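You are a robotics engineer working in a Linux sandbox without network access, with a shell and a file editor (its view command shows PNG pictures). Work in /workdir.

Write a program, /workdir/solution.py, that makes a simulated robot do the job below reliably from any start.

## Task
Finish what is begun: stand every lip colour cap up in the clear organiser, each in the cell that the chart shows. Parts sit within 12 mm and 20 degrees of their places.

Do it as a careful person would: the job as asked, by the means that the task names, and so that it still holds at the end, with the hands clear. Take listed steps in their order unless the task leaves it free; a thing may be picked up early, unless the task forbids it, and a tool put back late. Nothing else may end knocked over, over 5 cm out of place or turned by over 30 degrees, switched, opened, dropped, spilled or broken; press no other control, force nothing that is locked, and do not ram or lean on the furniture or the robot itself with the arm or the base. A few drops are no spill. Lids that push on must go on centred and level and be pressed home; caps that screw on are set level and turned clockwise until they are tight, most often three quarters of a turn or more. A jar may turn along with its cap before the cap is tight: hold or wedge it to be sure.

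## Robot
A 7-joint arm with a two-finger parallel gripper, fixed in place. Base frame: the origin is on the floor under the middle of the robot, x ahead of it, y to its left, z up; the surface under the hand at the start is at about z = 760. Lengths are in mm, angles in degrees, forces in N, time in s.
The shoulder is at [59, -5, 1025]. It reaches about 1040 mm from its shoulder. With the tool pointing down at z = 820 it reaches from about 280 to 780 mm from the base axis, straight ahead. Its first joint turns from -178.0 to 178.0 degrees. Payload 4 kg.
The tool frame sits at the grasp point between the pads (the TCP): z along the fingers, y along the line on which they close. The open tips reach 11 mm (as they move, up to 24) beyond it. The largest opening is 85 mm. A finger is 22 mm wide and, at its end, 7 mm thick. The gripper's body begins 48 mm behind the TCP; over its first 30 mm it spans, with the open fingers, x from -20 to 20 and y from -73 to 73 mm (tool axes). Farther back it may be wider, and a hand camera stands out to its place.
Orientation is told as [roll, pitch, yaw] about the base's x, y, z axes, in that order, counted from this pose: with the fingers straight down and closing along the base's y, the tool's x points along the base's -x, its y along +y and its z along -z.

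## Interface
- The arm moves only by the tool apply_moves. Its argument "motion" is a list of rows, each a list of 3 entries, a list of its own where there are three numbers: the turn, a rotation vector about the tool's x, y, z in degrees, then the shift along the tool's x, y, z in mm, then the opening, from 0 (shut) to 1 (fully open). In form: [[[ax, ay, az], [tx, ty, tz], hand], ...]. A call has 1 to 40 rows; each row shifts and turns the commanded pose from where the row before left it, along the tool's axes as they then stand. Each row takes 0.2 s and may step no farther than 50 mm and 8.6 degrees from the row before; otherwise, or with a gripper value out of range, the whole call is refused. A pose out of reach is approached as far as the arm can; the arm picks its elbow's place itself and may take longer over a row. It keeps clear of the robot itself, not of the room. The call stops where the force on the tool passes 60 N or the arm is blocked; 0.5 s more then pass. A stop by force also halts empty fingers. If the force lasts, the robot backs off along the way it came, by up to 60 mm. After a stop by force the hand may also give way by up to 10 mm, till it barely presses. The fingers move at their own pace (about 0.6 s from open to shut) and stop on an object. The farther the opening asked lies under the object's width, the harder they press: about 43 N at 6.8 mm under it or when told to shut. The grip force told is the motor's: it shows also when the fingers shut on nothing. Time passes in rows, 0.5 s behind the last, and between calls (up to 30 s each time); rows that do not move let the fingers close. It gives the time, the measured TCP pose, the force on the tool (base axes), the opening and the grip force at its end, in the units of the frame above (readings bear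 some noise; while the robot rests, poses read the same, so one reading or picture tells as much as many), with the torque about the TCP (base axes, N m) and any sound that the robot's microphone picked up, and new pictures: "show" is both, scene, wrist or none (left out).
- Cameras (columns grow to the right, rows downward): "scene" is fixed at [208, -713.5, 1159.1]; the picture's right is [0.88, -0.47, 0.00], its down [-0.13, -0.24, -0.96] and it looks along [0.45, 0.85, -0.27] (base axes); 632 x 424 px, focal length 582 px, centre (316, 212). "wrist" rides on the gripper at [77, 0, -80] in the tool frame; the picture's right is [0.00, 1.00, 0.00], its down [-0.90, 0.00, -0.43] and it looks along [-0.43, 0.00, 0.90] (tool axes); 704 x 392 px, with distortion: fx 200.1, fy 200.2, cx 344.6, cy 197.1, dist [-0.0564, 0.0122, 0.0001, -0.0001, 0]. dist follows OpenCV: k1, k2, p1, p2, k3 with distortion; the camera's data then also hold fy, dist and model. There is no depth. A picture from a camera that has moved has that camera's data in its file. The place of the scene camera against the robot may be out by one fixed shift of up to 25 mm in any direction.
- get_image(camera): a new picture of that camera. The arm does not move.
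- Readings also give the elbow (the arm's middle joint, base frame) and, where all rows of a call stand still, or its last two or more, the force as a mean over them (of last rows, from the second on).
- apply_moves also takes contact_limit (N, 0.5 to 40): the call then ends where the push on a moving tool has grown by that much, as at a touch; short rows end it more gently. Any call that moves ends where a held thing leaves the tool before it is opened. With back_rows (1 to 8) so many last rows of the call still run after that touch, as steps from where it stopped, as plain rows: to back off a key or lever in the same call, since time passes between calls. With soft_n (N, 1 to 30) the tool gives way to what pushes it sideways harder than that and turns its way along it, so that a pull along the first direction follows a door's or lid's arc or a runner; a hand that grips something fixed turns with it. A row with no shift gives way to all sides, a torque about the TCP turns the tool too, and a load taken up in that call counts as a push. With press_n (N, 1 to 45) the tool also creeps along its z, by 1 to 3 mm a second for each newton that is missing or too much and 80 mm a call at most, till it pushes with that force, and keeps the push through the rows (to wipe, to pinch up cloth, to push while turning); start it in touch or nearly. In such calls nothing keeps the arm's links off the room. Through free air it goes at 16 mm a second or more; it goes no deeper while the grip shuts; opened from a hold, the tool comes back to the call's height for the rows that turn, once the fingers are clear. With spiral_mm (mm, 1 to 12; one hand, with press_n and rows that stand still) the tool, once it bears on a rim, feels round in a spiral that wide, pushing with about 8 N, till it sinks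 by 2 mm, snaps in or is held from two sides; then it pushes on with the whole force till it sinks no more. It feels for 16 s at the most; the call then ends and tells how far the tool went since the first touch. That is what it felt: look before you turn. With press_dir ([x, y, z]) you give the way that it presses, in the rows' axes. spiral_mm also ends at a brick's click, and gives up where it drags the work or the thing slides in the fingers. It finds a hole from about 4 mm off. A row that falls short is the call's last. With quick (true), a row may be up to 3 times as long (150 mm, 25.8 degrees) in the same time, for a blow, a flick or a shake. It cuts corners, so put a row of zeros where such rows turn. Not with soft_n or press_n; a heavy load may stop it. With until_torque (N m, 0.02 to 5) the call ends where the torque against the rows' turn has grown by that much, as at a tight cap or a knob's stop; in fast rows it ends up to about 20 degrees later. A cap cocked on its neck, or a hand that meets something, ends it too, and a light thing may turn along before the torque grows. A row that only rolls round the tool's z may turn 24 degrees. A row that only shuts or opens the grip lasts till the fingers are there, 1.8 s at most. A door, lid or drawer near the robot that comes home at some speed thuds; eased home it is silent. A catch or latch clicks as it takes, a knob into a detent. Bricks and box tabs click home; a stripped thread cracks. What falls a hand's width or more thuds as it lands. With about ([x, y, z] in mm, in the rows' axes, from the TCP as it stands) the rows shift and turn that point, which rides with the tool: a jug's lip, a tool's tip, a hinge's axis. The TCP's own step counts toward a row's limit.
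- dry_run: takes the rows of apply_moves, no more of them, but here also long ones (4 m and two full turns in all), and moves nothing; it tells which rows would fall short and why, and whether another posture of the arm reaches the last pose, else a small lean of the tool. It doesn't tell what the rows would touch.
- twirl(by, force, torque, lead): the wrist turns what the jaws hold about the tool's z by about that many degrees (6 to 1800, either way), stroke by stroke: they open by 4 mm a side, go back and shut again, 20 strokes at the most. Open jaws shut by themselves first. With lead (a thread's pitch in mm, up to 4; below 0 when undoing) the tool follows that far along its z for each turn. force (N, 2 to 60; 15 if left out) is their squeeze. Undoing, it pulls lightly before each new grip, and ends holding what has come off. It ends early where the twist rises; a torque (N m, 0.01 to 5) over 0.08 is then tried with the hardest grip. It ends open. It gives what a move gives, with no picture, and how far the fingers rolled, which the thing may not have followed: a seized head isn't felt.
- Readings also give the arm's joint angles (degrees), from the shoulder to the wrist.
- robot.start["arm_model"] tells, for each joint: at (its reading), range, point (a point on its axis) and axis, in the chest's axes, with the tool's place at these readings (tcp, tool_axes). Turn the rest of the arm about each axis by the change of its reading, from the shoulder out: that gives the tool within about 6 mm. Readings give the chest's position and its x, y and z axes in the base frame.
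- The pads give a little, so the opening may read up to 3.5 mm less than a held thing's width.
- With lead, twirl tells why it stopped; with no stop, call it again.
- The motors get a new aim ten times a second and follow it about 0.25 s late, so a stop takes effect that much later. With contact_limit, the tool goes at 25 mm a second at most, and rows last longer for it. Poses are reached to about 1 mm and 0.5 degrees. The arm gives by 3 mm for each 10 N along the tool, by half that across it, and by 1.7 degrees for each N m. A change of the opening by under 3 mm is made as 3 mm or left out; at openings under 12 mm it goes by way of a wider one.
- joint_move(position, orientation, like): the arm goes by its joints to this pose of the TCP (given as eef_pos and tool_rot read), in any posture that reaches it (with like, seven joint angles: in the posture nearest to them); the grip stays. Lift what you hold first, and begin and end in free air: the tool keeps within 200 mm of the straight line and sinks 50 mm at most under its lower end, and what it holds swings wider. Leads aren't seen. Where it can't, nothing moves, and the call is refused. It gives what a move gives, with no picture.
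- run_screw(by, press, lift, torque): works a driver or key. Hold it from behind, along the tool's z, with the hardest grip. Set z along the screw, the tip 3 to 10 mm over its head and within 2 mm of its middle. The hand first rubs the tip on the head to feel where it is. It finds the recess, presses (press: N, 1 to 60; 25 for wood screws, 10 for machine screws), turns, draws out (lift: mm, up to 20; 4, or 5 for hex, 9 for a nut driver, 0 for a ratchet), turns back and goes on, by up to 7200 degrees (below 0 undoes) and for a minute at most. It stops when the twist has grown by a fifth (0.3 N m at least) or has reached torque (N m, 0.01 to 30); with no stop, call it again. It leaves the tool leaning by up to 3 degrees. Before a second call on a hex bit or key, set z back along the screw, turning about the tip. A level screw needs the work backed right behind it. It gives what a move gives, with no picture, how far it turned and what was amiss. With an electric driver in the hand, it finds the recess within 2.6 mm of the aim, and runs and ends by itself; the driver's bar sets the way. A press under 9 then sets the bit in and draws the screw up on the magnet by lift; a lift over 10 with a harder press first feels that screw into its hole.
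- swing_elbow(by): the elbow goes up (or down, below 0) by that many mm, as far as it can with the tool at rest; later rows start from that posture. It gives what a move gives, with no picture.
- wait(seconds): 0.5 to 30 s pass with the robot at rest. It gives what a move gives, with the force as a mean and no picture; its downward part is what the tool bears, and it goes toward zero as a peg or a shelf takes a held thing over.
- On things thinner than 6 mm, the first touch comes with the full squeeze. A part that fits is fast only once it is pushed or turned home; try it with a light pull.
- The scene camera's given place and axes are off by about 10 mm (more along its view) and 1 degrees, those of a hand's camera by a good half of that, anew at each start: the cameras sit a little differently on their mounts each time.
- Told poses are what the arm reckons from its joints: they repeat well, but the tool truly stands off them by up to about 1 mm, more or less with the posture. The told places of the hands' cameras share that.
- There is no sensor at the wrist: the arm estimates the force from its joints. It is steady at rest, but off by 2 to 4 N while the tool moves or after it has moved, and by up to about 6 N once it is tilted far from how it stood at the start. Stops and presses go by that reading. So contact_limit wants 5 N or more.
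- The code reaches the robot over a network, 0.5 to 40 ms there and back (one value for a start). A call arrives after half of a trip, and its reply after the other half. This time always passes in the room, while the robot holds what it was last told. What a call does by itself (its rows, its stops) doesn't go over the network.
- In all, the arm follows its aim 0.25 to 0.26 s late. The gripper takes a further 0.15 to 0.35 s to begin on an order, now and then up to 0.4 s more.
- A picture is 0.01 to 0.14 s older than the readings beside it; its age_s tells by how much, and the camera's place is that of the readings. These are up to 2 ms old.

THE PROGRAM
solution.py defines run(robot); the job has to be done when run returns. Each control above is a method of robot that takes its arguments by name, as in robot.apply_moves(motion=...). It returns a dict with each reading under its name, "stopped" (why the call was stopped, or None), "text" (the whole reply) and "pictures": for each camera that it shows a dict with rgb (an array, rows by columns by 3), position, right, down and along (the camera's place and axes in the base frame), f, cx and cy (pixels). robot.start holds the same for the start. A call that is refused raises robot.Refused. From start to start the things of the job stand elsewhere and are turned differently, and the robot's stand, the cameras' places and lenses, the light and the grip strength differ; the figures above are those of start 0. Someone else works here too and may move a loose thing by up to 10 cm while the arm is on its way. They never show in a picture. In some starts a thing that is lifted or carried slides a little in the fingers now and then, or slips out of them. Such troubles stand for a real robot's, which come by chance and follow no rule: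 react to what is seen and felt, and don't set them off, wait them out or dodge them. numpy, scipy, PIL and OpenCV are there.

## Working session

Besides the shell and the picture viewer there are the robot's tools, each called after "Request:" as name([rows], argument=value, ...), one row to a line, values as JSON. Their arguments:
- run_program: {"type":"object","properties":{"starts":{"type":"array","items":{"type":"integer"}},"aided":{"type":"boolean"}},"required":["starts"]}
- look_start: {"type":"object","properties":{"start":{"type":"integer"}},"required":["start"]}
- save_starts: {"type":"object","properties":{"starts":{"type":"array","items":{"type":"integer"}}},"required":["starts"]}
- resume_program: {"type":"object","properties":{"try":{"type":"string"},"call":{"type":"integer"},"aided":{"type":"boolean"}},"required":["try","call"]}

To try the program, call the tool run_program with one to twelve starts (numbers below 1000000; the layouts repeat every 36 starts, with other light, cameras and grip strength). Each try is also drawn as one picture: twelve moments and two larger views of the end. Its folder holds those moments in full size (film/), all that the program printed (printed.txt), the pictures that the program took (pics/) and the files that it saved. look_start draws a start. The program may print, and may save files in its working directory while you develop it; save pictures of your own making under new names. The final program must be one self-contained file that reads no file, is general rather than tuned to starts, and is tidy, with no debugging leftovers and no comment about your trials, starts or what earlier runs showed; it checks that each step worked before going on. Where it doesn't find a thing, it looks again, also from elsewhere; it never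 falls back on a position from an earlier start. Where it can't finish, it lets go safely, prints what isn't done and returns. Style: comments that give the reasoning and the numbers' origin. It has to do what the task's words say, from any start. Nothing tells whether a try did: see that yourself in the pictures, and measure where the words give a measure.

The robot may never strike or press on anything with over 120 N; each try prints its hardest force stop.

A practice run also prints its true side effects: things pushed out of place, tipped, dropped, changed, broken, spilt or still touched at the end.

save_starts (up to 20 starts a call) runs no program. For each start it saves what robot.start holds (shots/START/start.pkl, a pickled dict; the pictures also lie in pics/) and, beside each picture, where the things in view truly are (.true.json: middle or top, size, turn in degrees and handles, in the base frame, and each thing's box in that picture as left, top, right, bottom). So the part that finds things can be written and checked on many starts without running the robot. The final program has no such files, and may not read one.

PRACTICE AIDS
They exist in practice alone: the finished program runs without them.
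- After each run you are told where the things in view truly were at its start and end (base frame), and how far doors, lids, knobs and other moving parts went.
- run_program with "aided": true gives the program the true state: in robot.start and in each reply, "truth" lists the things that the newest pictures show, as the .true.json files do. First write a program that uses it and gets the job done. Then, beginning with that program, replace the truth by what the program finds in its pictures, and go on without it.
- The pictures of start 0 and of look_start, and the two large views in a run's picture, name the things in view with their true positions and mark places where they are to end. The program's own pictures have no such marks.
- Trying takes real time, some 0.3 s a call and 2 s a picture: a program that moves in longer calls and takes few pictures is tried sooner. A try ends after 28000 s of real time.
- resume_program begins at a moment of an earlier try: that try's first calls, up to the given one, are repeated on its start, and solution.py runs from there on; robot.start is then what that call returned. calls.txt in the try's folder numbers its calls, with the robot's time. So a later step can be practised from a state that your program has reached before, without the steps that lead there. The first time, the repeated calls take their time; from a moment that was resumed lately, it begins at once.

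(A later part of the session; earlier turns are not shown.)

```bash
cd /workdir; cat src/e_*.py src/f_*.py
```

```text
# ---------------------------------------------------------------- the lip colours

class Kind:
    """One lip colour: its size, and its colours from the foot to the top of the cap."""

    def __init__(self, name, width, faces, bands, square=False):
        self.name, self.width, self.square = name, width, square
        self.radius = width / 2
        ends, colours = zip(*(band.split(":") for band in bands.split()))
        self.length = float(ends[-1])
        self.faces = self.tones_from(faces.split())
        fine = np.arange(0, self.length, 0.25)
        blurred = gaussian_filter1d(self.tones_from(colours)[np.searchsorted(np.array(ends, float), fine)], 4, axis=0)
        self.stations = np.linspace(2, self.length - 2, round(self.length / 2))
        self.tones = blurred[(self.stations * 4).astype(int)]

    @staticmethod
    def tones_from(colours):
        return tones_of(np.array([list(bytes.fromhex(colour)) for colour in colours]) / 128)


# The chart as it reads: rows of six from the back row to the front row, each from left to right. Widths and colours
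# were measured in the hand camera's pictures. After the name and the width come the colours of the foot's and the
# cap's end face, then each band's far end (mm from the foot) and colour: rrggbb when the bare table is 808080.
KINDS = [
    Kind("square silver", 14, "808080 808080", "108:808080", square=True),
    Kind("square beige", 13, "6f6661 8b756a", "8:6f655f 78:7d6b61 108:8d7264", square=True),
    Kind("tulip top", 16, "808080 808080", "109:808080"),
    Kind("slim red", 12, "808080 808080", "116:808080"),
    Kind("slim black", 12, "808080 808080", "116:808080"),
    Kind("all orange", 16, "808080 808080", "117:808080"),
    Kind("slim white, crusted", 12.5, "777676 848486", "55:817f80 60:585352 102.5:808082"),
    Kind("long, all pink", 16, "442f2c 685b5a", "4:665a5a 75:785657 79:654c4a 86:81695c 104:7a5c5b 108:6c5a59"),
    Kind("short, black cap", 16, "403c3c 29292a",
         "4:413b3b 7:4e3a3a 25:663f40 44:654344 48:4a3b34 61:2d2923 67:4c422e 70:28251f 86:242425"),
    Kind("long, black cap", 16, "5f5d5d 2a292a",
         "4:5d5a59 7:594847 56:623e3b 59:573d39 62:47392e 75:302a21 80:524731 83:2d291f 101:201f20"),
    Kind("dark red, grey cap", 17, "564846 524f51", "9:534340 52:4f2f2c 68:573b36 80:4b302e 85:493937 115:484243"),
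    Kind("mauve, pink cap", 14, "413737 775862", "8:3f3333 43:3f2e2e 82:3d2f30 90:5b4244 122.5:74515c"),
    Kind("cream, crusted", 16, "78726e 777471", "39:877e78 44:685e56 83:827e78"),
    Kind("red, silver cap", 15, "523430 9c8786", "6:4e4847 9:674945 53:6b3f38 56:55403c 100:746c68 104.5:5e5352"),
    Kind("all purple", 17, "636068 1d1a22", "13:575360 51:4f4a60 97:4d475e 101:494652"),
    Kind("coral and pink", 16, "381f1b 552a23",
         "4:5e372f 28:743a2e 31:81534a 62:8e675f 65:723f35 85:703226 89.5:743f36"),
    Kind("flowers on the cap", 13.5, "4d3f2d 322c2c", "14:5a2c26 30:663e38 47:61433e 58:58433f 89:705d5e 94:5f5554"),
    Kind("red stripes", 18, "86796d 2f2a28",
         "4:8b776b 12:89564b 15:86433a 23:8c4f46 26:823f37 29:835f58 76:797671 80:4c4b4a"),
    Kind("black lipstick", 20, "4c3d1e 50432b", "4:1e1a14 9:151414 66:0d0d11 70.5:18181a"),
    Kind("pale pink, lemon", 18, "786969 675d65",
         "8:867170 11:73624e 20:817549 23:87745e 36:8f7475 51:80656a 69:6c5d68"),
    Kind("lilac cap, no lemon", 18, "8c7976 2c2728", "42:816864 69:61525b 74:4d4448"),
    Kind("peach, lemon", 18, "523d39 645d5e", "8:8c6b63 11:79614c 21:87764b 24:8b705a 40:8e6c67 55:886a6b 73:766668"),
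    Kind("square pink lipstick", 20.5, "5d4944 726865",
         "5:8c7460 18:8e7b54 21:8a715a 51:94736a 56:7a544c 73:937369 77:7b6b67", square=True),
    Kind("brown, gold cap", 16.5, "332c26 6d6146", "30:3f362d 41:4f4336 44:5c4b28 75:7b6224 79:6f5f38"),
]


@dataclass
class Tube:
    kind: Kind
    foot: np.ndarray        # the middle of its lower end
    axis: np.ndarray        # unit vector from the foot to the cap

    def at(self, distance):
        return self.foot + np.multiply.outer(distance, self.axis)

    @property
    def top(self):
        return self.at(self.kind.length)

    @property
    def middle(self):
        return self.at(self.kind.length / 2)

    def seen_from(self, pose):
        """The tube in the base frame, if it is given in the frame of this pose."""
        return Tube(self.kind, pose.to_base(self.foot), pose.axes @ self.axis)

    def relative_to(self, pose):
        return Tube(self.kind, pose.to_own(self.foot), self.axis @ pose.axes)

    def sides(self):
        """Two unit vectors across the tube; the first is level, or along y for a standing one."""
        side = unit(np.cross(UP, self.axis) if abs(self.axis[2]) < 0.7 else np.cross(self.axis, level(0)))
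        return side, np.cross(self.axis, side)

    def surface(self):
        side, over = self.sides()
        ring = level(np.arange(0, 360, 45))[:, :2]
        ring = self.kind.radius * (ring.round() if self.kind.square else ring) @ [side, over]
        return (self.at(np.linspace(0, self.kind.length, 12))[:, None] + ring).reshape(-1, 3)

    def distance(self, points):
        """Signed distance of points from the tube's surface."""
        offset = points - self.middle
        side, over = (abs(offset @ vector) for vector in self.sides())
        radial = (np.maximum(side, over) if self.kind.square else np.hypot(side, over)) - self.kind.radius
        axial = abs(offset @ self.axis) - self.kind.length / 2
        return np.minimum(np.maximum(radial, axial), 0) + np.hypot(np.maximum(radial, 0), np.maximum(axial, 0))


def lying(kind, x, y, heading):
    """The tube on the table with its middle at x, y and its cap toward the heading."""
    axis = level(heading)
    return Tube(kind, np.array([x, y, TABLE + kind.radius]) - axis * kind.length / 2, axis)


TONE_SPREAD = np.array([0.11, 0.035, 0.035])      # how far a tube's tones scatter between pictures


def likeness(differences):
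    """1 for equal tones, falling toward 0; a print or a glint costs no more than any other mismatch."""
    return 1 / (1 + ((differences / TONE_SPREAD) ** 2).sum(axis=-1) / 6)


def look_along(view, kind, feet, axes, visible):
    """What a picture shows where the tube would be, for many guessed poses. Returns the tones and the visibility
    of three groups of spots: across each station (out, in, three in the middle, in, out), at each end (in, out)
    and on each end face (two near its rim, where the black lipstick's ends differ)."""
    to_camera = view.camera.at - feet
    along = (to_camera * axes).sum(axis=1, keepdims=True)
    facing = unit(to_camera - along * axes)
    side = np.cross(axes, facing)
    half = np.full((len(feet), 1), kind.radius)
    if kind.square:
        half = half * np.where(abs(axes[:, 2:]) < 0.1, abs(facing[:, 2:]) + abs(side[:, 2:]), 1)
    step = max(0.9, 1.1 * np.linalg.norm(to_camera[0]) / view.focal[0])       # a little over a pixel
    lateral = half * [-1, -1, -0.45, 0, 0.45, 1, 1] + step * np.array([-1, 1, 0, 0, 0, -1, 1])
    rise = kind.radius * np.array([0, 0, 0.89, 1, 0.89, 0, 0])
    section = lateral[..., None] * side[:, None] + rise[:, None] * facing[:, None]
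    body = (feet[:, None] + kind.stations[:, None] * axes[:, None])[:, :, None] + section[:, None]
    centres = feet[:, None] + np.array([[0], [kind.length]]) * axes[:, None]
    outward = np.array([[-1], [1]]) * axes[:, None]
    shown = (unit(view.camera.at - centres) * outward).sum(axis=-1)       # > 0 where the end face is in sight
    # The outline of an end is its far rim where the face shows, else its near rim.
    rims = centres - 0.85 * kind.radius * np.sign(shown)[..., None] * facing[:, None]
    ends = rims[:, :, None] + (step / np.sqrt(1 - shown ** 2))[..., None, None] * np.array([[-1], [1]]) * outward[:, :, None]
    faces = centres[:, :, None] + np.array([[-0.7], [0.7]]) * kind.radius * side[:, None, None]
    pixels = [view.project(points) for points in (body, ends, faces)]
    tones = [sample(view.tones, spots) for spots in pixels]
    seen = [sample(visible, spots) for spots in pixels]
    seen[2] = seen[2] * np.clip((shown - 0.25) * 4, 0, 1)[..., None]
    return tones, seen


def evidence(view, kind, feet, axes, visible):
    """How well each guessed pose explains the picture: summed colour likeness, summed outline strength, and the
    weight of the spots that are in sight."""
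    (body, ends, faces), (body_seen, ends_seen, faces_seen) = look_along(view, kind, feet, axes, visible)
    seen = body_seen[:, :, 2:5].min(axis=2)
    differences = body[:, :, 2:5].mean(axis=2) - kind.tones
    # Shade darkens a tube as a whole, so most of the common difference in lightness is forgiven.
    shade = (np.clip(differences[..., 0], -0.25, 0.25) * seen).sum(axis=1) / (seen.sum(axis=1) + 1e-6)
    differences[..., 0] -= 0.7 * shade[:, None]
    colour = (likeness(differences) * seen).sum(axis=1)
    colour += (likeness((faces - kind.faces[:, None]) / 2) * faces_seen).sum(axis=(1, 2))

    def contrast(a, b):
        return np.log1p(np.linalg.norm((a - b) * [1, 1.5, 1.5], axis=-1) / 0.12)

    # An edge whose inner side is unlike the tube's middle is rather a neighbour's, beyond a dark gap.
    outer, inner, middle = body[:, :, [0, 6]], body[:, :, [1, 5]], body[:, :, [2, 4]]
    sides = (contrast(outer, inner) - 0.5 * contrast(inner, middle) + 0.3) * body_seen[:, :, [0, 6]]
    caps = contrast(ends[:, :, 0], ends[:, :, 1]) * ends_seen.min(axis=2)
    return colour, sides.mean(axis=2).sum(axis=1) + 4 * caps.sum(axis=1), seen.sum(axis=1) + faces_seen.sum(axis=(1, 2))


def rate(sights, kind, feet, axes):
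    """Mean colour likeness, mean outline strength and the share in sight, over several (view, visible) pairs."""
    colour, outline, weight = np.sum([evidence(view, kind, feet, axes, visible) for view, visible in sights], axis=0)
    return colour / (weight + 2), outline / (weight + 2), weight / len(kind.stations)


def climb(score, start, steps, rounds):
    """Pattern search: try every combination of one step down, none or up, and halve the steps when none wins."""
    best, steps = np.array(start, float), np.array(steps, float)
    pattern = np.array(list(itertools.product((0, -1, 1), repeat=len(best))))
    for _ in range(4 * rounds):
        winner = score(best + pattern * steps).argmax()
        best = best + pattern[winner] * steps
        if winner == 0:
            steps, rounds = steps / 2, rounds - 1
        if rounds == 0:
            break
    return best


def fit_lying(sights, tube, reach=0.0, rounds=3):
    """The lying tube's best pose within about reach of this one, with its likeness, outline and share in sight."""
    kind, heading = tube.kind, bearing(tube.axis)
    side = tube.sides()[0]

    def poses(guesses):     # along, across, turn
        axes = level(heading + guesses[:, 2])
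        return tube.middle + guesses[:, :1] * tube.axis + guesses[:, 1:2] * side - axes * kind.length / 2, axes

    def score(guesses):
        colour, outline, _ = rate(sights, kind, *poses(guesses))
        return colour + 0.35 * outline

    count = int(reach / 1.5)
    shifts = 1.5 * np.arange(-count, count + 1)
    guesses = np.array(list(itertools.product(shifts[count % 2::2], shifts, (-6, -3, 0, 3, 6) if count else (0,))))
    best = climb(score, guesses[score(guesses).argmax()], (1.6, 1.2, 1.6), rounds)
    feet, axes = poses(best[None])
    return Tube(kind, feet[0], axes[0]), *(value[0] for value in rate(sights, kind, feet, axes))


def best_sights(sights, tube, count):
    """The nearest few of the (view, visible) pairs that show most of the tube."""
    spots = tube.at(np.linspace(0, tube.kind.length, 10))

    def badness(sight):
        view, visible = sight
        hidden = 1 - sample(visible, view.project(spots)).mean()
        return np.linalg.norm(view.camera.at - tube.middle) * (1 + 2 * hidden)

    return sorted(sights, key=badness)[:count]


# ---------------------------------------------------------------- finding the lip colours on the table

MAP_CORNER, MAP_CELL, MAP_SHAPE = np.array([300.0, -480.0]), 1.5, (460, 760)       # x to 990, y to 660


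def map_points(height):
    cells = np.stack(np.indices(MAP_SHAPE), axis=-1)
    return np.concatenate([MAP_CORNER + MAP_CELL * cells, np.full(MAP_SHAPE + (1,), height)], axis=-1)


def map_pixels(points):
    return ((points[..., :2] - MAP_CORNER) / MAP_CELL)[..., ::-1]


def mosaic(sights):
    """Tones from above at the height of a lying tube: in each cell the median of the three nearest pictures, so
    that what stands higher, and thus elsewhere in each picture, fades."""
    points = map_points(TABLE + 10)
    tones, distances = [], []
    for view, visible in sights:
        pixels = view.project(points)
        tones.append(sample(view.tones, pixels))
        distances.append(np.linalg.norm(points - view.camera.at, axis=-1) + 1e4 * (sample(visible, pixels) < 0.99))
    order = np.argsort(distances, axis=0)[:3]
    distances = np.take_along_axis(np.array(distances), order, axis=0)
    tones = np.take_along_axis(np.array(tones), order[..., None], axis=0)
    tones = np.where((distances > 1.6 * distances[0])[..., None], tones[0], tones)
    return np.median(tones, axis=0) * (distances[0] < 1e4)[..., None]


def opened(mask, width, least_area):
    """The map without its parts that are narrower than width (mm) or smaller than least_area (square mm)."""
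    size = 2 * round(width / MAP_CELL / 2) + 1
    mask = cv2.morphologyEx(mask.astype(np.uint8), cv2.MORPH_OPEN, cv2.getStructuringElement(cv2.MORPH_ELLIPSE, (size, size)))
    _, labels, stats, _ = cv2.connectedComponentsWithStats(mask)
    return (mask > 0) & (stats[labels, cv2.CC_STAT_AREA] * MAP_CELL ** 2 > least_area)


def bare_table(tones):
    """Where the mosaic is plain and has the table's grey."""
    smooth = cv2.GaussianBlur(tones, (0, 0), 1.2)
    plain = np.hypot(*np.gradient(smooth[..., 0])) < 0.012
    return plain & (abs(smooth) < [0.3, 0.025, 0.025]).all(axis=-1) & tones.any(axis=-1)


def guesses_for(kinds, tones, region, count):
    """For each kind the most promising lying poses, from a sweep of its colours over the mosaic."""
    tones = cv2.GaussianBlur(tones, (0, 0), 1.0)
    slopes = np.stack(np.gradient(tones * np.float32([1, 1.5, 1.5]), axis=(0, 1)), axis=-1)
    busy = cv2.blur(np.linalg.norm(slopes, axis=(2, 3)), (9, 9)) > 0.022
    busy &= region
    busy[1::2] = busy[:, 1::2] = busy[:45] = busy[-45:] = busy[:, :45] = busy[:, -45:] = False
    cells = np.flatnonzero(busy)
    stations = np.arange(-60, 61, 3.0)
    spans = np.array([abs(stations) < kind.length / 2 - 1.5 for kind in kinds] * 2, np.float32)
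    spans /= spans.sum(axis=1, keepdims=True)
    wanted = np.array([[np.interp(sign * stations + kind.length / 2, kind.stations, channel) for channel in kind.tones.T]
                       for sign in (1, -1) for kind in kinds], np.float32).transpose(0, 2, 1) / TONE_SPREAD
    scaled = (tones / TONE_SPREAD).astype(np.float32).reshape(-1, 3)
    best = np.full((len(cells), len(kinds)), -np.inf)
    best_heading = np.zeros(best.shape)
    for heading in range(0, 180, 5):
        axis, side = level(heading)[:2], level(heading + 90)[:2]

        def line(offset):
            return cells[:, None] + ((stations[:, None] * axis + offset * side) / MAP_CELL).round().astype(int) @ [MAP_SHAPE[1], 1]

        found = scaled[line(0)]
        misfit = (found ** 2).sum(axis=2) @ spans.T + ((wanted ** 2).sum(axis=2) * spans).sum(axis=1)
        misfit -= 2 * found.reshape(len(cells), -1) @ (wanted * spans[..., None]).reshape(len(spans), -1).T.astype(np.float32)
        edges = np.log1p(np.linalg.norm(slopes @ side.astype(np.float32), axis=2) / 0.04).ravel()
        outline = np.minimum(edges[line(-7.5)] @ spans.T, edges[line(7.5)] @ spans.T)
        scores = 1 / (1 + misfit / 6) + 0.35 * outline
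        for flip, score in zip((0, 180), np.split(scores, 2, axis=1)):
            best_heading[score > best] = heading + flip
            best = np.maximum(best, score)
    places = map_points(0).reshape(-1, 3)[cells, :2]
    guesses = []
    for kind, score, headings in zip(kinds, best.T, best_heading.T):
        for _ in range(count):
            i = score.argmax()
            guesses.append(lying(kind, *places[i], headings[i]))
            score[np.linalg.norm(places - places[i], axis=1) < 12] = -np.inf
    return guesses


def either_way(sights, tube, reach=0.0):
    """The better fit of the tube as it is and end for end."""
    fits = [fit_lying(sights, guess, reach) for guess in (tube, Tube(tube.kind, tube.top, -tube.axis))]
    return max(fits, key=lambda fit: fit[1] + 0.35 * fit[2])


def find_tubes(sights, tones, region, kinds):
    """The set of lying tubes, one of each kind at most and none in another, that explains the pictures best."""
    options, worths = [], []
    for guess in guesses_for(kinds, tones, region, 6) if kinds else ():
        near = best_sights(sights, guess, 3)
        tube, colour, outline, share = fit_lying(near, guess, rounds=1)
        if colour > 0.5:
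            tube, colour, outline, share = either_way(near, tube)
        # A print on the chart can pass for a tube in one picture, but not in three from different places.
        worth = colour + 0.35 * min(outline, 0.9) - 0.75 - 0.2 * max(0, 2.6 - share)
        if worth > 0:
            options.append(tube)
            worths.append(worth * tube.kind.length)
    if not options:
        return []
    cores = np.array([tube.at(np.linspace(6, tube.kind.length - 6, 15)) for tube in options])
    clash = np.array([tube.distance(cores).min(axis=1) < 1 for tube in options])
    clash |= np.array([[a.kind is b.kind for a in options] for b in options])
    pairs = np.eye(len(options))[np.argwhere(np.triu(clash | clash.T, 1))].sum(axis=1)
    chosen = milp(-np.array(worths), integrality=1, bounds=(0, 1), constraints=(pairs, 0, 1) if len(pairs) else None).x
    return [either_way(best_sights(sights, tube, 3), tube, 4.5)[0] for tube in itertools.compress(options, chosen > 0.5)]
# ---------------------------------------------------------------- the organiser

# Its own frame lies on the table under its middle, x toward its back. It is a stair of 4 rows of 6 cells; the
# sizes were measured in the hand camera's pictures and the floors by touch.
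CELL_PITCH, CELL_WIDTH, HALF_DEPTH, HALF_WIDTH = 25.0, 23.0, 51.0, 76.0
FLOORS = (2.0, 11.0, 20.0, 29.0)        # from the front row to the back row


def rim_height(x):
    return np.minimum(47.6 + 0.4 * x, 63)


def cell_floor(row, column):
    """The middle of a cell's floor; row 0 is the front one and column 0 the left one as the robot sees them."""
    return np.array([(row - 1.5) * CELL_PITCH, (2.5 - column) * CELL_PITCH, FLOORS[row]])


def cell_of(kind):
    """(row, column) of the cell that the chart gives to this kind."""
    line, column = divmod(KINDS.index(kind), 6)
    return 3 - line, column


def rim_marks():
    """Points on the walls' upper edges, which show as thin bright lines, with the edges' directions and rows."""
    marks = []
    for row, step in itertools.product(range(4), (-6, -2, 2, 6)):
        x = cell_floor(row, 0)[0]
        marks += [(x - 12.5, y + step, rim_height(x - 12.5), 0, 1, 0, row) for y in np.arange(-62.5, 63, 25)]
        marks += [(x + step, y, rim_height(x + step), 1, 0, 0.4, row) for y in np.arange(-75, 76, 25)]
    marks = np.array(marks)
    return marks[:, :3], marks[:, 3:6], marks[:, 6]


RIM_POINTS, RIM_DIRECTIONS, RIM_ROWS = rim_marks()


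def organiser_at(x, y, heading):
    return Pose(np.array([x, y, TABLE]), turn("z", heading))


def organiser_outline(organiser):
    corners = itertools.product((-HALF_DEPTH, HALF_DEPTH), (-HALF_WIDTH, HALF_WIDTH), (0, 1))
    return organiser.to_base(np.array([(x, y, top * rim_height(x)) for x, y, top in corners]))


def guess_organiser(sights):
    """Sweep the grid of rims over maps of thin bright lines, one map for each row's height. The open side faces
    the robot, as its chart does."""
    lines = np.zeros((4, 2) + MAP_SHAPE, np.float32)
    for row in range(4):
        points = map_points(TABLE + rim_height(cell_floor(row, 0)[0] - 6))
        total = 1e-3
        for view, visible in sights:
            pixels = view.project(points)
            lightness = sample(view.tones[..., 0], pixels)
            weight = sample(visible, pixels) * np.exp(-(np.linalg.norm(points - view.camera.at, axis=-1) / 250) ** 2)
            total = total + weight
            for way in (0, 1):
                flanks = np.roll(lightness, 2, axis=way), np.roll(lightness, -2, axis=way)
                ridge = np.clip(lightness - np.maximum(*flanks), 0, 0.04) * (np.minimum(*flanks) > -0.15)
                lines[row, way] += weight * ridge
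        lines[row] /= total + 0.1
    best = (-np.inf, None)
    for heading in range(-24, 25, 2):
        cells = (RIM_POINTS @ turn("z", heading).T)[:, :2] / MAP_CELL
        score = np.zeros((MAP_SHAPE[0] - 130, MAP_SHAPE[1] - 130), np.float32)
        for (i, j), row, direction in zip(cells.round().astype(int) + 65, RIM_ROWS, RIM_DIRECTIONS):
            score += lines[int(row), int(direction[0]), i:i + score.shape[0], j:j + score.shape[1]]
        place = MAP_CORNER + MAP_CELL * (np.array(np.unravel_index(score.argmax(), score.shape)) + 65)
        best = max(best, (score.max(), (*place, heading)))
    return organiser_at(*best[1])


def fit_organiser(sights, guess):
    """The organiser's pose from its rims within a few mm of the guess, and the share of the rims in sight that
    were found there."""
    start = np.array([*guess.at[:2], bearing(guess.axes[:, 0])])
    place = start
    for reach in (4, 2.5, 1.5):
        organiser, matches, in_sight = organiser_at(*place), [], 0
        for view, visible in sights:
            points = organiser.to_base(RIM_POINTS)
            pixels, normals = across(view, points, RIM_DIRECTIONS @ organiser.axes.T)
            found, strength = strongest(view.grey, pixels, normals, reach, order=2)
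            flanks = [found + side * normals for side in (-2.5, 2.5)]
            seen = (np.linalg.norm(points - view.camera.at, axis=1) < 330) & (sample(visible, pixels) > 0.99)
            seen &= np.minimum(*(sample(view.tones[..., 0], flank) for flank in flanks)) > -0.25
            good = seen & (strength > 0.015 * sample(view.grey, pixels))
            matches.append((view, RIM_POINTS[good], found[good], normals[good]))
            in_sight += seen.sum()

        def misfit(place):      # the tail is a weak pull toward the guess, for when few rims show
            organiser = organiser_at(*place)
            gaps = [((view.project(organiser.to_base(points)) - found) * normals).sum(axis=1)
                    for view, points, found, normals in matches]
            return np.concatenate(gaps + [0.3 * (place - start)])

        place = least_squares(misfit, place, loss="cauchy", f_scale=0.5).x
    return organiser_at(*place), (abs(misfit(place)[:-3]) < 0.8).sum() / max(in_sight, 30)
```

```bash
cd /workdir; cat src/g_*.py src/h_*.py src/i_*.py
```

```text
# ---------------------------------------------------------------- what is where

BEGUN = [kind for kind in KINDS[:6] if kind.name != "square beige"]      # these stand in the back row already


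def nearest(tubes, points, distance=Tube.distance):
    """Distance of each point from the nearest of the tubes; anything over 30 mm counts as 30."""
    flat = points.reshape(-1, 3)
    result = np.full(len(flat), 30.0)
    for tube in tubes:
        close = np.flatnonzero((abs(flat - tube.middle) < abs(tube.axis) * tube.kind.length / 2 + 42).all(axis=1))
        if len(close):
            result[close] = np.minimum(result[close], distance(tube, flat[close]))
    return result.reshape(points.shape[:-1])


def room_beside(tube, points):
    """Room for a finger tip that comes down beside a lying tube. A tip that overlaps a round flank a little rolls
    it aside; one that overlaps an end or a square tube lands on it, so such overlaps count several times."""
    offset = points - tube.middle
    side, over = abs(offset @ tube.sides()[0]), np.maximum(offset[..., 2], 0)
    radial = (np.maximum(side, over) if tube.kind.square else np.hypot(side, over)) - tube.kind.radius
    if tube.kind.square:
        radial = np.minimum(radial, 3 * radial - 3)
    return np.maximum(radial, 3 * (abs(offset @ tube.axis) - tube.kind.length / 2) - 4)


@dataclass
class Scene:
    organiser: Pose
    standing: dict          # kind: its tube in the organiser's frame
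    lying: dict             # kind: its tube on the table
    furniture: np.ndarray   # map of the signed distance from the chart, the wall, the boxes and the unseen

    @staticmethod
    def upright(kind):
        return Tube(kind, cell_floor(*cell_of(kind)), UP)

    def standing_tubes(self):
        return [tube.seen_from(self.organiser) for tube in self.standing.values()]

    def without(self, kind):
        return replace(self, standing={k: tube for k, tube in self.standing.items() if k is not kind},
                       lying={k: tube for k, tube in self.lying.items() if k is not kind})

    def sight(self, view, held=None):
        """(view, mask of what neither the gripper, nor a held tube, nor a standing one hides)."""
        tubes = self.standing_tubes() + ([held.seen_from(view.tool)] if held else [])
        hidden = view.silhouette([tube.surface() for tube in tubes], grow=2)
        return view, view.open_sky * ~hidden

    def map_table(self, views, held=None):
        """Find the lip colours that are still to do. Whatever else is not table, the flat green mat or the
        organiser is taken to be tall furniture."""
        sights = [self.sight(view, held) for view in views]
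        tones, points = mosaic(sights), map_points(TABLE + 8)
        smooth = cv2.GaussianBlur(tones, (0, 0), 1.2)
        bare, by_organiser = bare_table(tones), self.from_organiser(points) < 28
        wide_open = opened(bare, 18, 2000) | by_organiser       # larger than any blank patch of the chart
        region = distance_transform_edt(~wide_open) * MAP_CELL < 70     # half of the widest heap
        kinds = [kind for kind in KINDS if kind not in self.standing and not (held and kind is held.kind)]
        found = find_tubes(sights, tones, region, kinds)
        self.lying = {tube.kind: tube for tube in found}
        mat = (smooth[..., 1] < -0.08) & (smooth[..., 2] > 0.28)
        clear = opened(bare, 9, 0) | mat | by_organiser | (nearest(found, points) < 20)
        clear |= points[..., 0] < 420       # the table's front edge and the floor before it
        solid = opened(~clear, 16, 1200)
        self.furniture = MAP_CELL * (distance_transform_edt(~solid) - distance_transform_edt(solid)).astype(np.float32)

    def from_furniture(self, points):
        over = points[..., 2] - (TABLE + 300)       # the chart, 270 mm high, is the tallest thing before the wall
        return np.maximum(sample(self.furniture, map_pixels(points)), np.where(points[..., 0] < 900, over, -99))

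    def from_organiser(self, points):
        x, y, z = np.moveaxis(self.organiser.to_own(points), -1, 0)
        gaps = np.stack([abs(x) - HALF_DEPTH, abs(y) - HALF_WIDTH, 0.93 * (z - rim_height(x))])
        return np.linalg.norm(np.maximum(gaps, 0), axis=0) + np.minimum(gaps.max(axis=0), 0)

    def from_cells(self, points):
        """Distance from the organiser and what stands in it."""
        return np.minimum(self.from_organiser(points), nearest(self.standing_tubes(), points))

    def from_things(self, points):
        return np.minimum(self.from_cells(points), nearest(self.lying.values(), points))
# ---------------------------------------------------------------- choosing grips

AMPLE = 3.0     # more room than this is worth nothing: tubes are located and poses reached to about 1 mm
FINGER_GAPS = np.array([4.0, 3, 2, 1, 0, -1, -2, -3, -4])
SLANT = 28.0    # between the fingers and a tube that is to be stood up: any less and the wrist meets the table


@dataclass
class Grip:
    pose: Pose
    opening: float      # on the way down
    room: float         # the least room anywhere; below 0 the fingers have to wedge tubes apart
    cost: float


def grip_pose(tube, axes, station, floor_gap):
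    """The TCP's pose with the middle between the finger tips at this distance from the tube's foot, and the
    pads' lowest corner floor_gap over the table."""
    width = tube.kind.width
    drop = PAD_HALF_WIDTH * abs(axes[2, 0]) + (width / 2 + 3 + PAD_THICKNESS) * abs(axes[2, 1])
    tips = tube.at(station)
    rise = np.cross(tube.axis, axes[:, 1])
    tips = tips + rise * (TABLE + floor_gap + drop - tips[2]) / rise[2]
    return Pose(tips - tip_reach(width) * axes[:, 2], axes)


def finger_gaps(scene, tube, pose):
    """For each finger the gap to the tube that leaves it most room, and the least room of the two."""
    gaps, rooms = [], []
    for pad, side in zip(finger_parts(round(tube.kind.width)), (1, -1)):
        points = pose.to_base(pad[pad[:, 2] > 0]) + side * FINGER_GAPS[:, None, None] * pose.axes[:, 1]
        room = np.minimum(nearest([tube, *scene.lying.values()], points, room_beside),
                          scene.from_organiser(points) - 1).min(axis=1)
        best = np.minimum(room, AMPLE + 0.5).argmax()
        gaps.append(FINGER_GAPS[best])
        rooms.append(room[best])
    return gaps, min(rooms)


def hand_room(scene, pose, opening):
    """Room for all of the hand but its pads. Nothing here overhangs, so the way straight down is free if its end
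    is. The fingers' sloping backs may push lying tubes aside; the furniture's outline is rough, so it gets five
    times the margin."""
    parts = finger_parts(round(opening))
    backs, rest = pose.to_base(np.concatenate(parts[2:4])), pose.to_base(np.concatenate(parts[4:] + [HAND_BODY]))
    points = np.concatenate([backs, rest])
    return min(2 * scene.from_cells(points).min() - 4, nearest(scene.lying.values(), rest).min() - 3,
               nearest(scene.lying.values(), backs).min() + 5, scene.from_furniture(points).min() / 5,
               rest[:, 2].min() - TABLE - 3)


def contact_length(tube, pose):
    """How long a stretch of the tube's axis lies between the pads."""
    x, _, z = pose.to_own(tube.at(np.arange(0.5, tube.kind.length))).T
    return ((abs(x) < PAD_HALF_WIDTH) & (z < tip_reach(tube.kind.width) - 1)).sum()


def best_grip(scene, arm, tube, options):
    """The roomiest and plainest grip among (cost, pose) options, each centred on the tube; None if none is in
    reach."""
    scene, best = scene.without(tube.kind), None
    scene.lying = {kind: other for kind, other in scene.lying.items() if math.dist(other.middle, tube.middle) < 320}
    for cost, pose in sorted(options, key=lambda option: option[0]):
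        if best and cost >= best.cost:
            break
        (left, right), room = finger_gaps(scene, tube, pose)
        if best and cost + AMPLE - room >= best.cost:
            continue
        pose, opening = pose.moved((left - right) / 2 * pose.axes[:, 1] * [1, 1, 0]), tube.kind.width + left + right
        postures = [arm.posture(pose.moved(lift * UP)) for lift in (0, 45)]
        if None in postures:
            continue
        room = min(room, hand_room(scene, pose, opening), AMPLE)
        cost += AMPLE - room + 0.2 * max(awkwardness for _, awkwardness in postures)
        if not best or cost < best.cost:
            best = Grip(pose, opening, room, cost)
    return best


def carrying_grip(scene, arm, tube, biases=()):
    """A grip from above, anywhere along the tube, to move it to a free spot. Each (pose, cost) of the biases adds
    its cost to the grips that are like it."""
    half, options = tube.kind.length / 2, []
    for along, flip, pitch, roll in itertools.product(np.linspace(-half, half, 15), (0, 180),
                                                      (0, -12, 12, -25, 25, -36, 36),
                                                      (0,) if tube.kind.square else (0, -10, 10)):
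        pose = grip_pose(tube, attitude(bearing(tube.axis) + flip, pitch, roll), half + along, floor_gap=1.2)
        contact = contact_length(tube, pose)
        if contact >= 8:
            cost = 0.6 * (along / half) ** 2 + 0.012 * abs(pitch) + 0.06 * abs(roll) + 0.15 * max(0, 16 - contact)
            options.append((cost + sum(extra for other, extra in biases if pose.near(other, 12, 16)), pose))
    return best_grip(scene, arm, tube, options)


def slanting_pose(tube, slant, depth):
    """The pose of a low grip from behind the cap, with the tips' middle this deep under the top of the cap."""
    return grip_pose(tube, attitude(bearing(tube.axis), 90 - slant), tube.kind.length - depth, floor_gap=0.6)


def standing_grip(scene, arm, tube, slant, depth):
    return best_grip(scene, arm, tube, [(0, slanting_pose(tube, slant, depth))])


def grip_depth(scene, kind):
    """How deep under the top of the cap to grip a tube that is to be stood up: deep is safer, but the fingers
    should end up beside little more than the tops of its neighbours in the row."""
    tube = scene.upright(kind)
    tops = [other.top[2] for other in scene.standing.values() if np.linalg.norm(other.foot - tube.foot) < 26]
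    return np.clip(tube.top[2] - max(tops, default=0) + 5, 13, 21)


def placing_pose(scene, held, lift=0.0, shift=0.0):
    """The TCP's pose that stands the held tube (given in the tool frame) in its cell, lift over the floor and
    shifted to the left. The hand leans toward the robot, over the rows that are still empty."""
    slant = math.degrees(math.atan2(-held.axis[0], -held.axis[2]))
    axes = scene.organiser.axes @ attitude(0, -slant)
    foot = scene.organiser.to_base(scene.upright(held.kind).foot + [0, shift, lift])
    return Pose(foot - axes @ held.foot, axes)


def in_hand(tube, pose):
    """The tube in the tool frame once the fingers have shut on it at this pose, which centres it between them."""
    own = tube.relative_to(pose)
    axis = unit(own.axis * [1, 0, 1])
    station = -own.foot @ own.axis
    return Tube(tube.kind, own.at(station) * [1, 0, 1] - station * axis, axis)


def slant_for(scene, arm, kind):
    """The steeper the hand stands at a near cell, the less the arm has to fold."""
    tube = lying(kind, 0, 0, 0)
    for slant in (SLANT, 26, 24, 23):
        held = in_hand(tube, slanting_pose(tube, slant, 17))
        if all(arm.posture(placing_pose(scene, held, lift)) for lift in (0, 45)):
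            break
    return slant


def free_spot(scene, arm, held, grip_axes, origin):
    """The TCP's pose that lays the held tube down where a slanting grip has ample room, or failing that merely
    clear of everything; None if there is no such spot. The cap points roughly at the robot, for a plain posture."""
    kind, axis = held.kind, grip_axes @ held.axis
    slant, depth = slant_for(scene, arm, kind), grip_depth(scene, kind)
    spots = []
    for x, y in itertools.product(range(470, 741, 15), range(-400, 561, 15)):
        spots += [(math.dist((x, y), origin[:2]) / 500 + abs(math.hypot(x, y) - 700) / 100 + abs(twist) / 60,
                   lying(kind, x, y, bearing((x, y)) + 180 + twist)) for twist in (0, -25, 25, -50, 50)]
    spots = [tube for _, tube in sorted(spots, key=lambda spot: spot[0])]
    cores = np.array([tube.at(np.linspace(0, kind.length, 6)) for tube in spots])
    clear = (scene.from_things(cores).min(axis=1) > 29) & (scene.from_furniture(cores).min(axis=1) > 60)
    clear &= scene.from_organiser(cores).min(axis=1) > 75       # it has yet to fill up
    fallback = None
    for tube in itertools.islice(itertools.compress(spots, clear), 1500):
        axes = turn("z", bearing(tube.axis) - bearing(axis)) @ grip_axes
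        pose = Pose(tube.middle - axes @ held.middle, axes)
        if fallback and not arm.posture(slanting_pose(tube, slant, depth)):
            continue
        if all(arm.posture(pose.moved(lift * UP)) for lift in (0, 45)) and hand_room(scene, pose, kind.width + 8) > AMPLE:
            grip = standing_grip(scene, arm, tube, slant, depth)
            if grip and grip.room >= AMPLE and grip.cost < 0.3:
                return pose
            fallback = fallback or pose
    return fallback


def seating(scene, held):
    """(lift, shift) at which to let go of the held tube: as near the floor as the fingers get beside the
    neighbours, using the cell's play to the side if that helps."""
    play = max(0.0, (CELL_WIDTH - held.kind.width) / 2 - 2)
    fingers = hand_points(held.kind.width)
    others = scene.standing_tubes()
    for lift in np.arange(0.5, 20, 1.5):
        for shift in (0, play / 2, -play / 2, play, -play):
            if nearest(others, placing_pose(scene, held, lift, shift).to_base(fingers)).min() > 1.5:
                return lift, shift
    return lift, 0
# ---------------------------------------------------------------- moving

SWING_ROOM = 26.0       # a swing's path is known to about 10 mm at the hand, and less well at a held tube's foot


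class Mishap(Exception):
    """Things are not as they were thought to be: a tube has gone, slipped out or is in the way."""


class Hand:
    """The arm's controls, and what the gripper holds."""

    def __init__(self, robot):
        self.robot, self.reply = robot, robot.start
        self.arm = Arm(robot.start)
        self.mount = NOMINAL_MOUNT
        self.order = 85.0       # the opening last asked for
        self.held = None        # the tube between the fingers, in the tool frame
        self.level = None       # tool axes at which it lies level

    @property
    def pose(self):
        return Pose.read(self.reply)

    @property
    def joints(self):
        return np.array(self.reply["joint angles"])

    @property
    def opening(self):
        return self.reply["grip_width"]

    def take_reply(self, reply):
        """Keep the readings, and notice a lost tube: the pads give by 3.5 mm at most."""
        self.reply = reply
        if self.held and self.opening < self.held.kind.width - 4.5:
            name, self.held = self.held.kind.name, None
            raise Mishap(f"{name} slipped out of the fingers")

    def slide(self, *targets, opening=None, step=45.0, **options):
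        """Set the opening, then go in straight lines through the poses. True if nothing stopped the move."""
        rows, pose = [], self.pose
        if opening is not None:
            self.order = opening
        still = [[0, 0, 0], [0, 0, 0], self.order / 85]
        if opening is not None or not targets:
            rows.append(still)
        for target in targets:
            twist = Rotation.from_matrix(pose.axes.T @ target.axes).as_rotvec(degrees=True)
            count = math.ceil(max(np.linalg.norm(target.at - pose.at) / step, np.linalg.norm(twist) / 7, 0.1))
            for i in range(count):
                axes = pose.axes @ Rotation.from_rotvec(twist * i / count, degrees=True).as_matrix()
                rows.append([(twist / count).tolist(), ((target.at - pose.at) @ axes / count).tolist(), still[2]])
            rows.append(still)      # the arm lags by a row, and would cut the corner
            pose = target
        for first in range(0, len(rows), 40):
            self.take_reply(self.robot.apply_moves(motion=rows[first:first + 40], **options))
            if self.reply["stopped"]:
                return False
        return True

    def swing(self, pose, joints, longest=75.0):
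        """Go by the joints. The robot promises its path only to 200 mm and may refuse a long one, so the way is
        cut into legs along the straight line between the two postures."""
        first = self.joints
        legs = math.ceil(np.linalg.norm(joints - first) / longest + 1e-6)
        for leg, via in enumerate(np.linspace(first, joints, legs + 1)[1:], 1):
            stop = pose if leg == legs else self.arm.forward(via)[0]
            orientation = Rotation.from_matrix(stop.axes @ FINGERS_DOWN).as_euler("xyz", degrees=True)
            try:
                self.take_reply(self.robot.joint_move(position=stop.at.tolist(), orientation=orientation.tolist(),
                                                      like=via.tolist()))
            except self.robot.Refused:
                if longest < 20:
                    raise Mishap("the arm finds no way") from None
                self.swing(stop, via, np.linalg.norm(via - self.joints) / 1.9)
            if self.reply["stopped"]:
                raise Mishap("the arm was stopped on its way")

    def look(self, *targets, opening=None):
        """Slide, and return the hand camera's view from there."""
        self.slide(*targets, opening=opening, show="wrist")
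        return View(self.reply["pictures"]["wrist"], self.pose, self.opening, self.mount)

    def travel(self, scene, target):
        """Go by the joints to the target, or to a pose from which a straight slide reaches it. The way is as low
        as is safe, so that a tube that slips out does not fall far."""
        body = hand_points(max(self.opening, self.order))[::3]
        if self.held:
            body = np.concatenate([body, self.held.surface()])

        def room(poses):
            points = np.array([pose.to_base(body) for pose in poses])
            return np.array([min(scene.from_things(points).min(), points[..., 2].min() - TABLE),
                             scene.from_furniture(points).min()])

        def exits(pose):
            """Poses above and nearer the robot that a straight slide joins to this one, the closest first."""
            floor, inward = np.minimum(room([pose]) - 1, 4), -level(bearing(pose.at))
            for rise, pull in itertools.product((0, 25, 50, 85, 120, 160, 200), (0, 30, 70, 130)):
                shift = rise * UP + pull * inward
                if self.arm.posture(pose.moved(shift)):
                    if (room([pose.moved(shift * part) for part in np.linspace(0.1, 1, 10)]) >= floor).all():
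                        yield rise + 0.6 * pull, pose.moved(shift), room([pose.moved(shift)])

        def shortfall(rooms):
            return np.maximum([SWING_ROOM, 14] - rooms, 0) @ [1, 0.3]

        here, best = self.pose, None
        pairs = itertools.product([(0, here, room([here]))] + [way for way in exits(here) if way[0]], exits(target))
        ways = [(30 * shortfall(np.minimum(a[2], b[2])) + a[0] + b[0], a[0] + b[0], a[1], b[1]) for a, b in pairs]
        for least_cost, detour, start, end in sorted(ways, key=lambda way: way[0]):
            if best and least_cost >= best[0]:
                break
            first = self.joints if start is here else self.arm.posture(start, self.joints)[0]
            last = self.arm.posture(end, first)[0]
            path = np.linspace(first, last, 3 + int(abs(last - first).max() / 4))
            cost = 30 * shortfall(room([self.arm.forward(joints)[0] for joints in path])) + detour
            if not best or cost < best[0]:
                best = cost, start, end, last
        if not best:
            raise Mishap("a pose is out of reach")
        _, start, end, last = best
        if start is not here and not self.slide(start):
            raise Mishap("the arm was stopped on its way")
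        self.swing(end, last)
```

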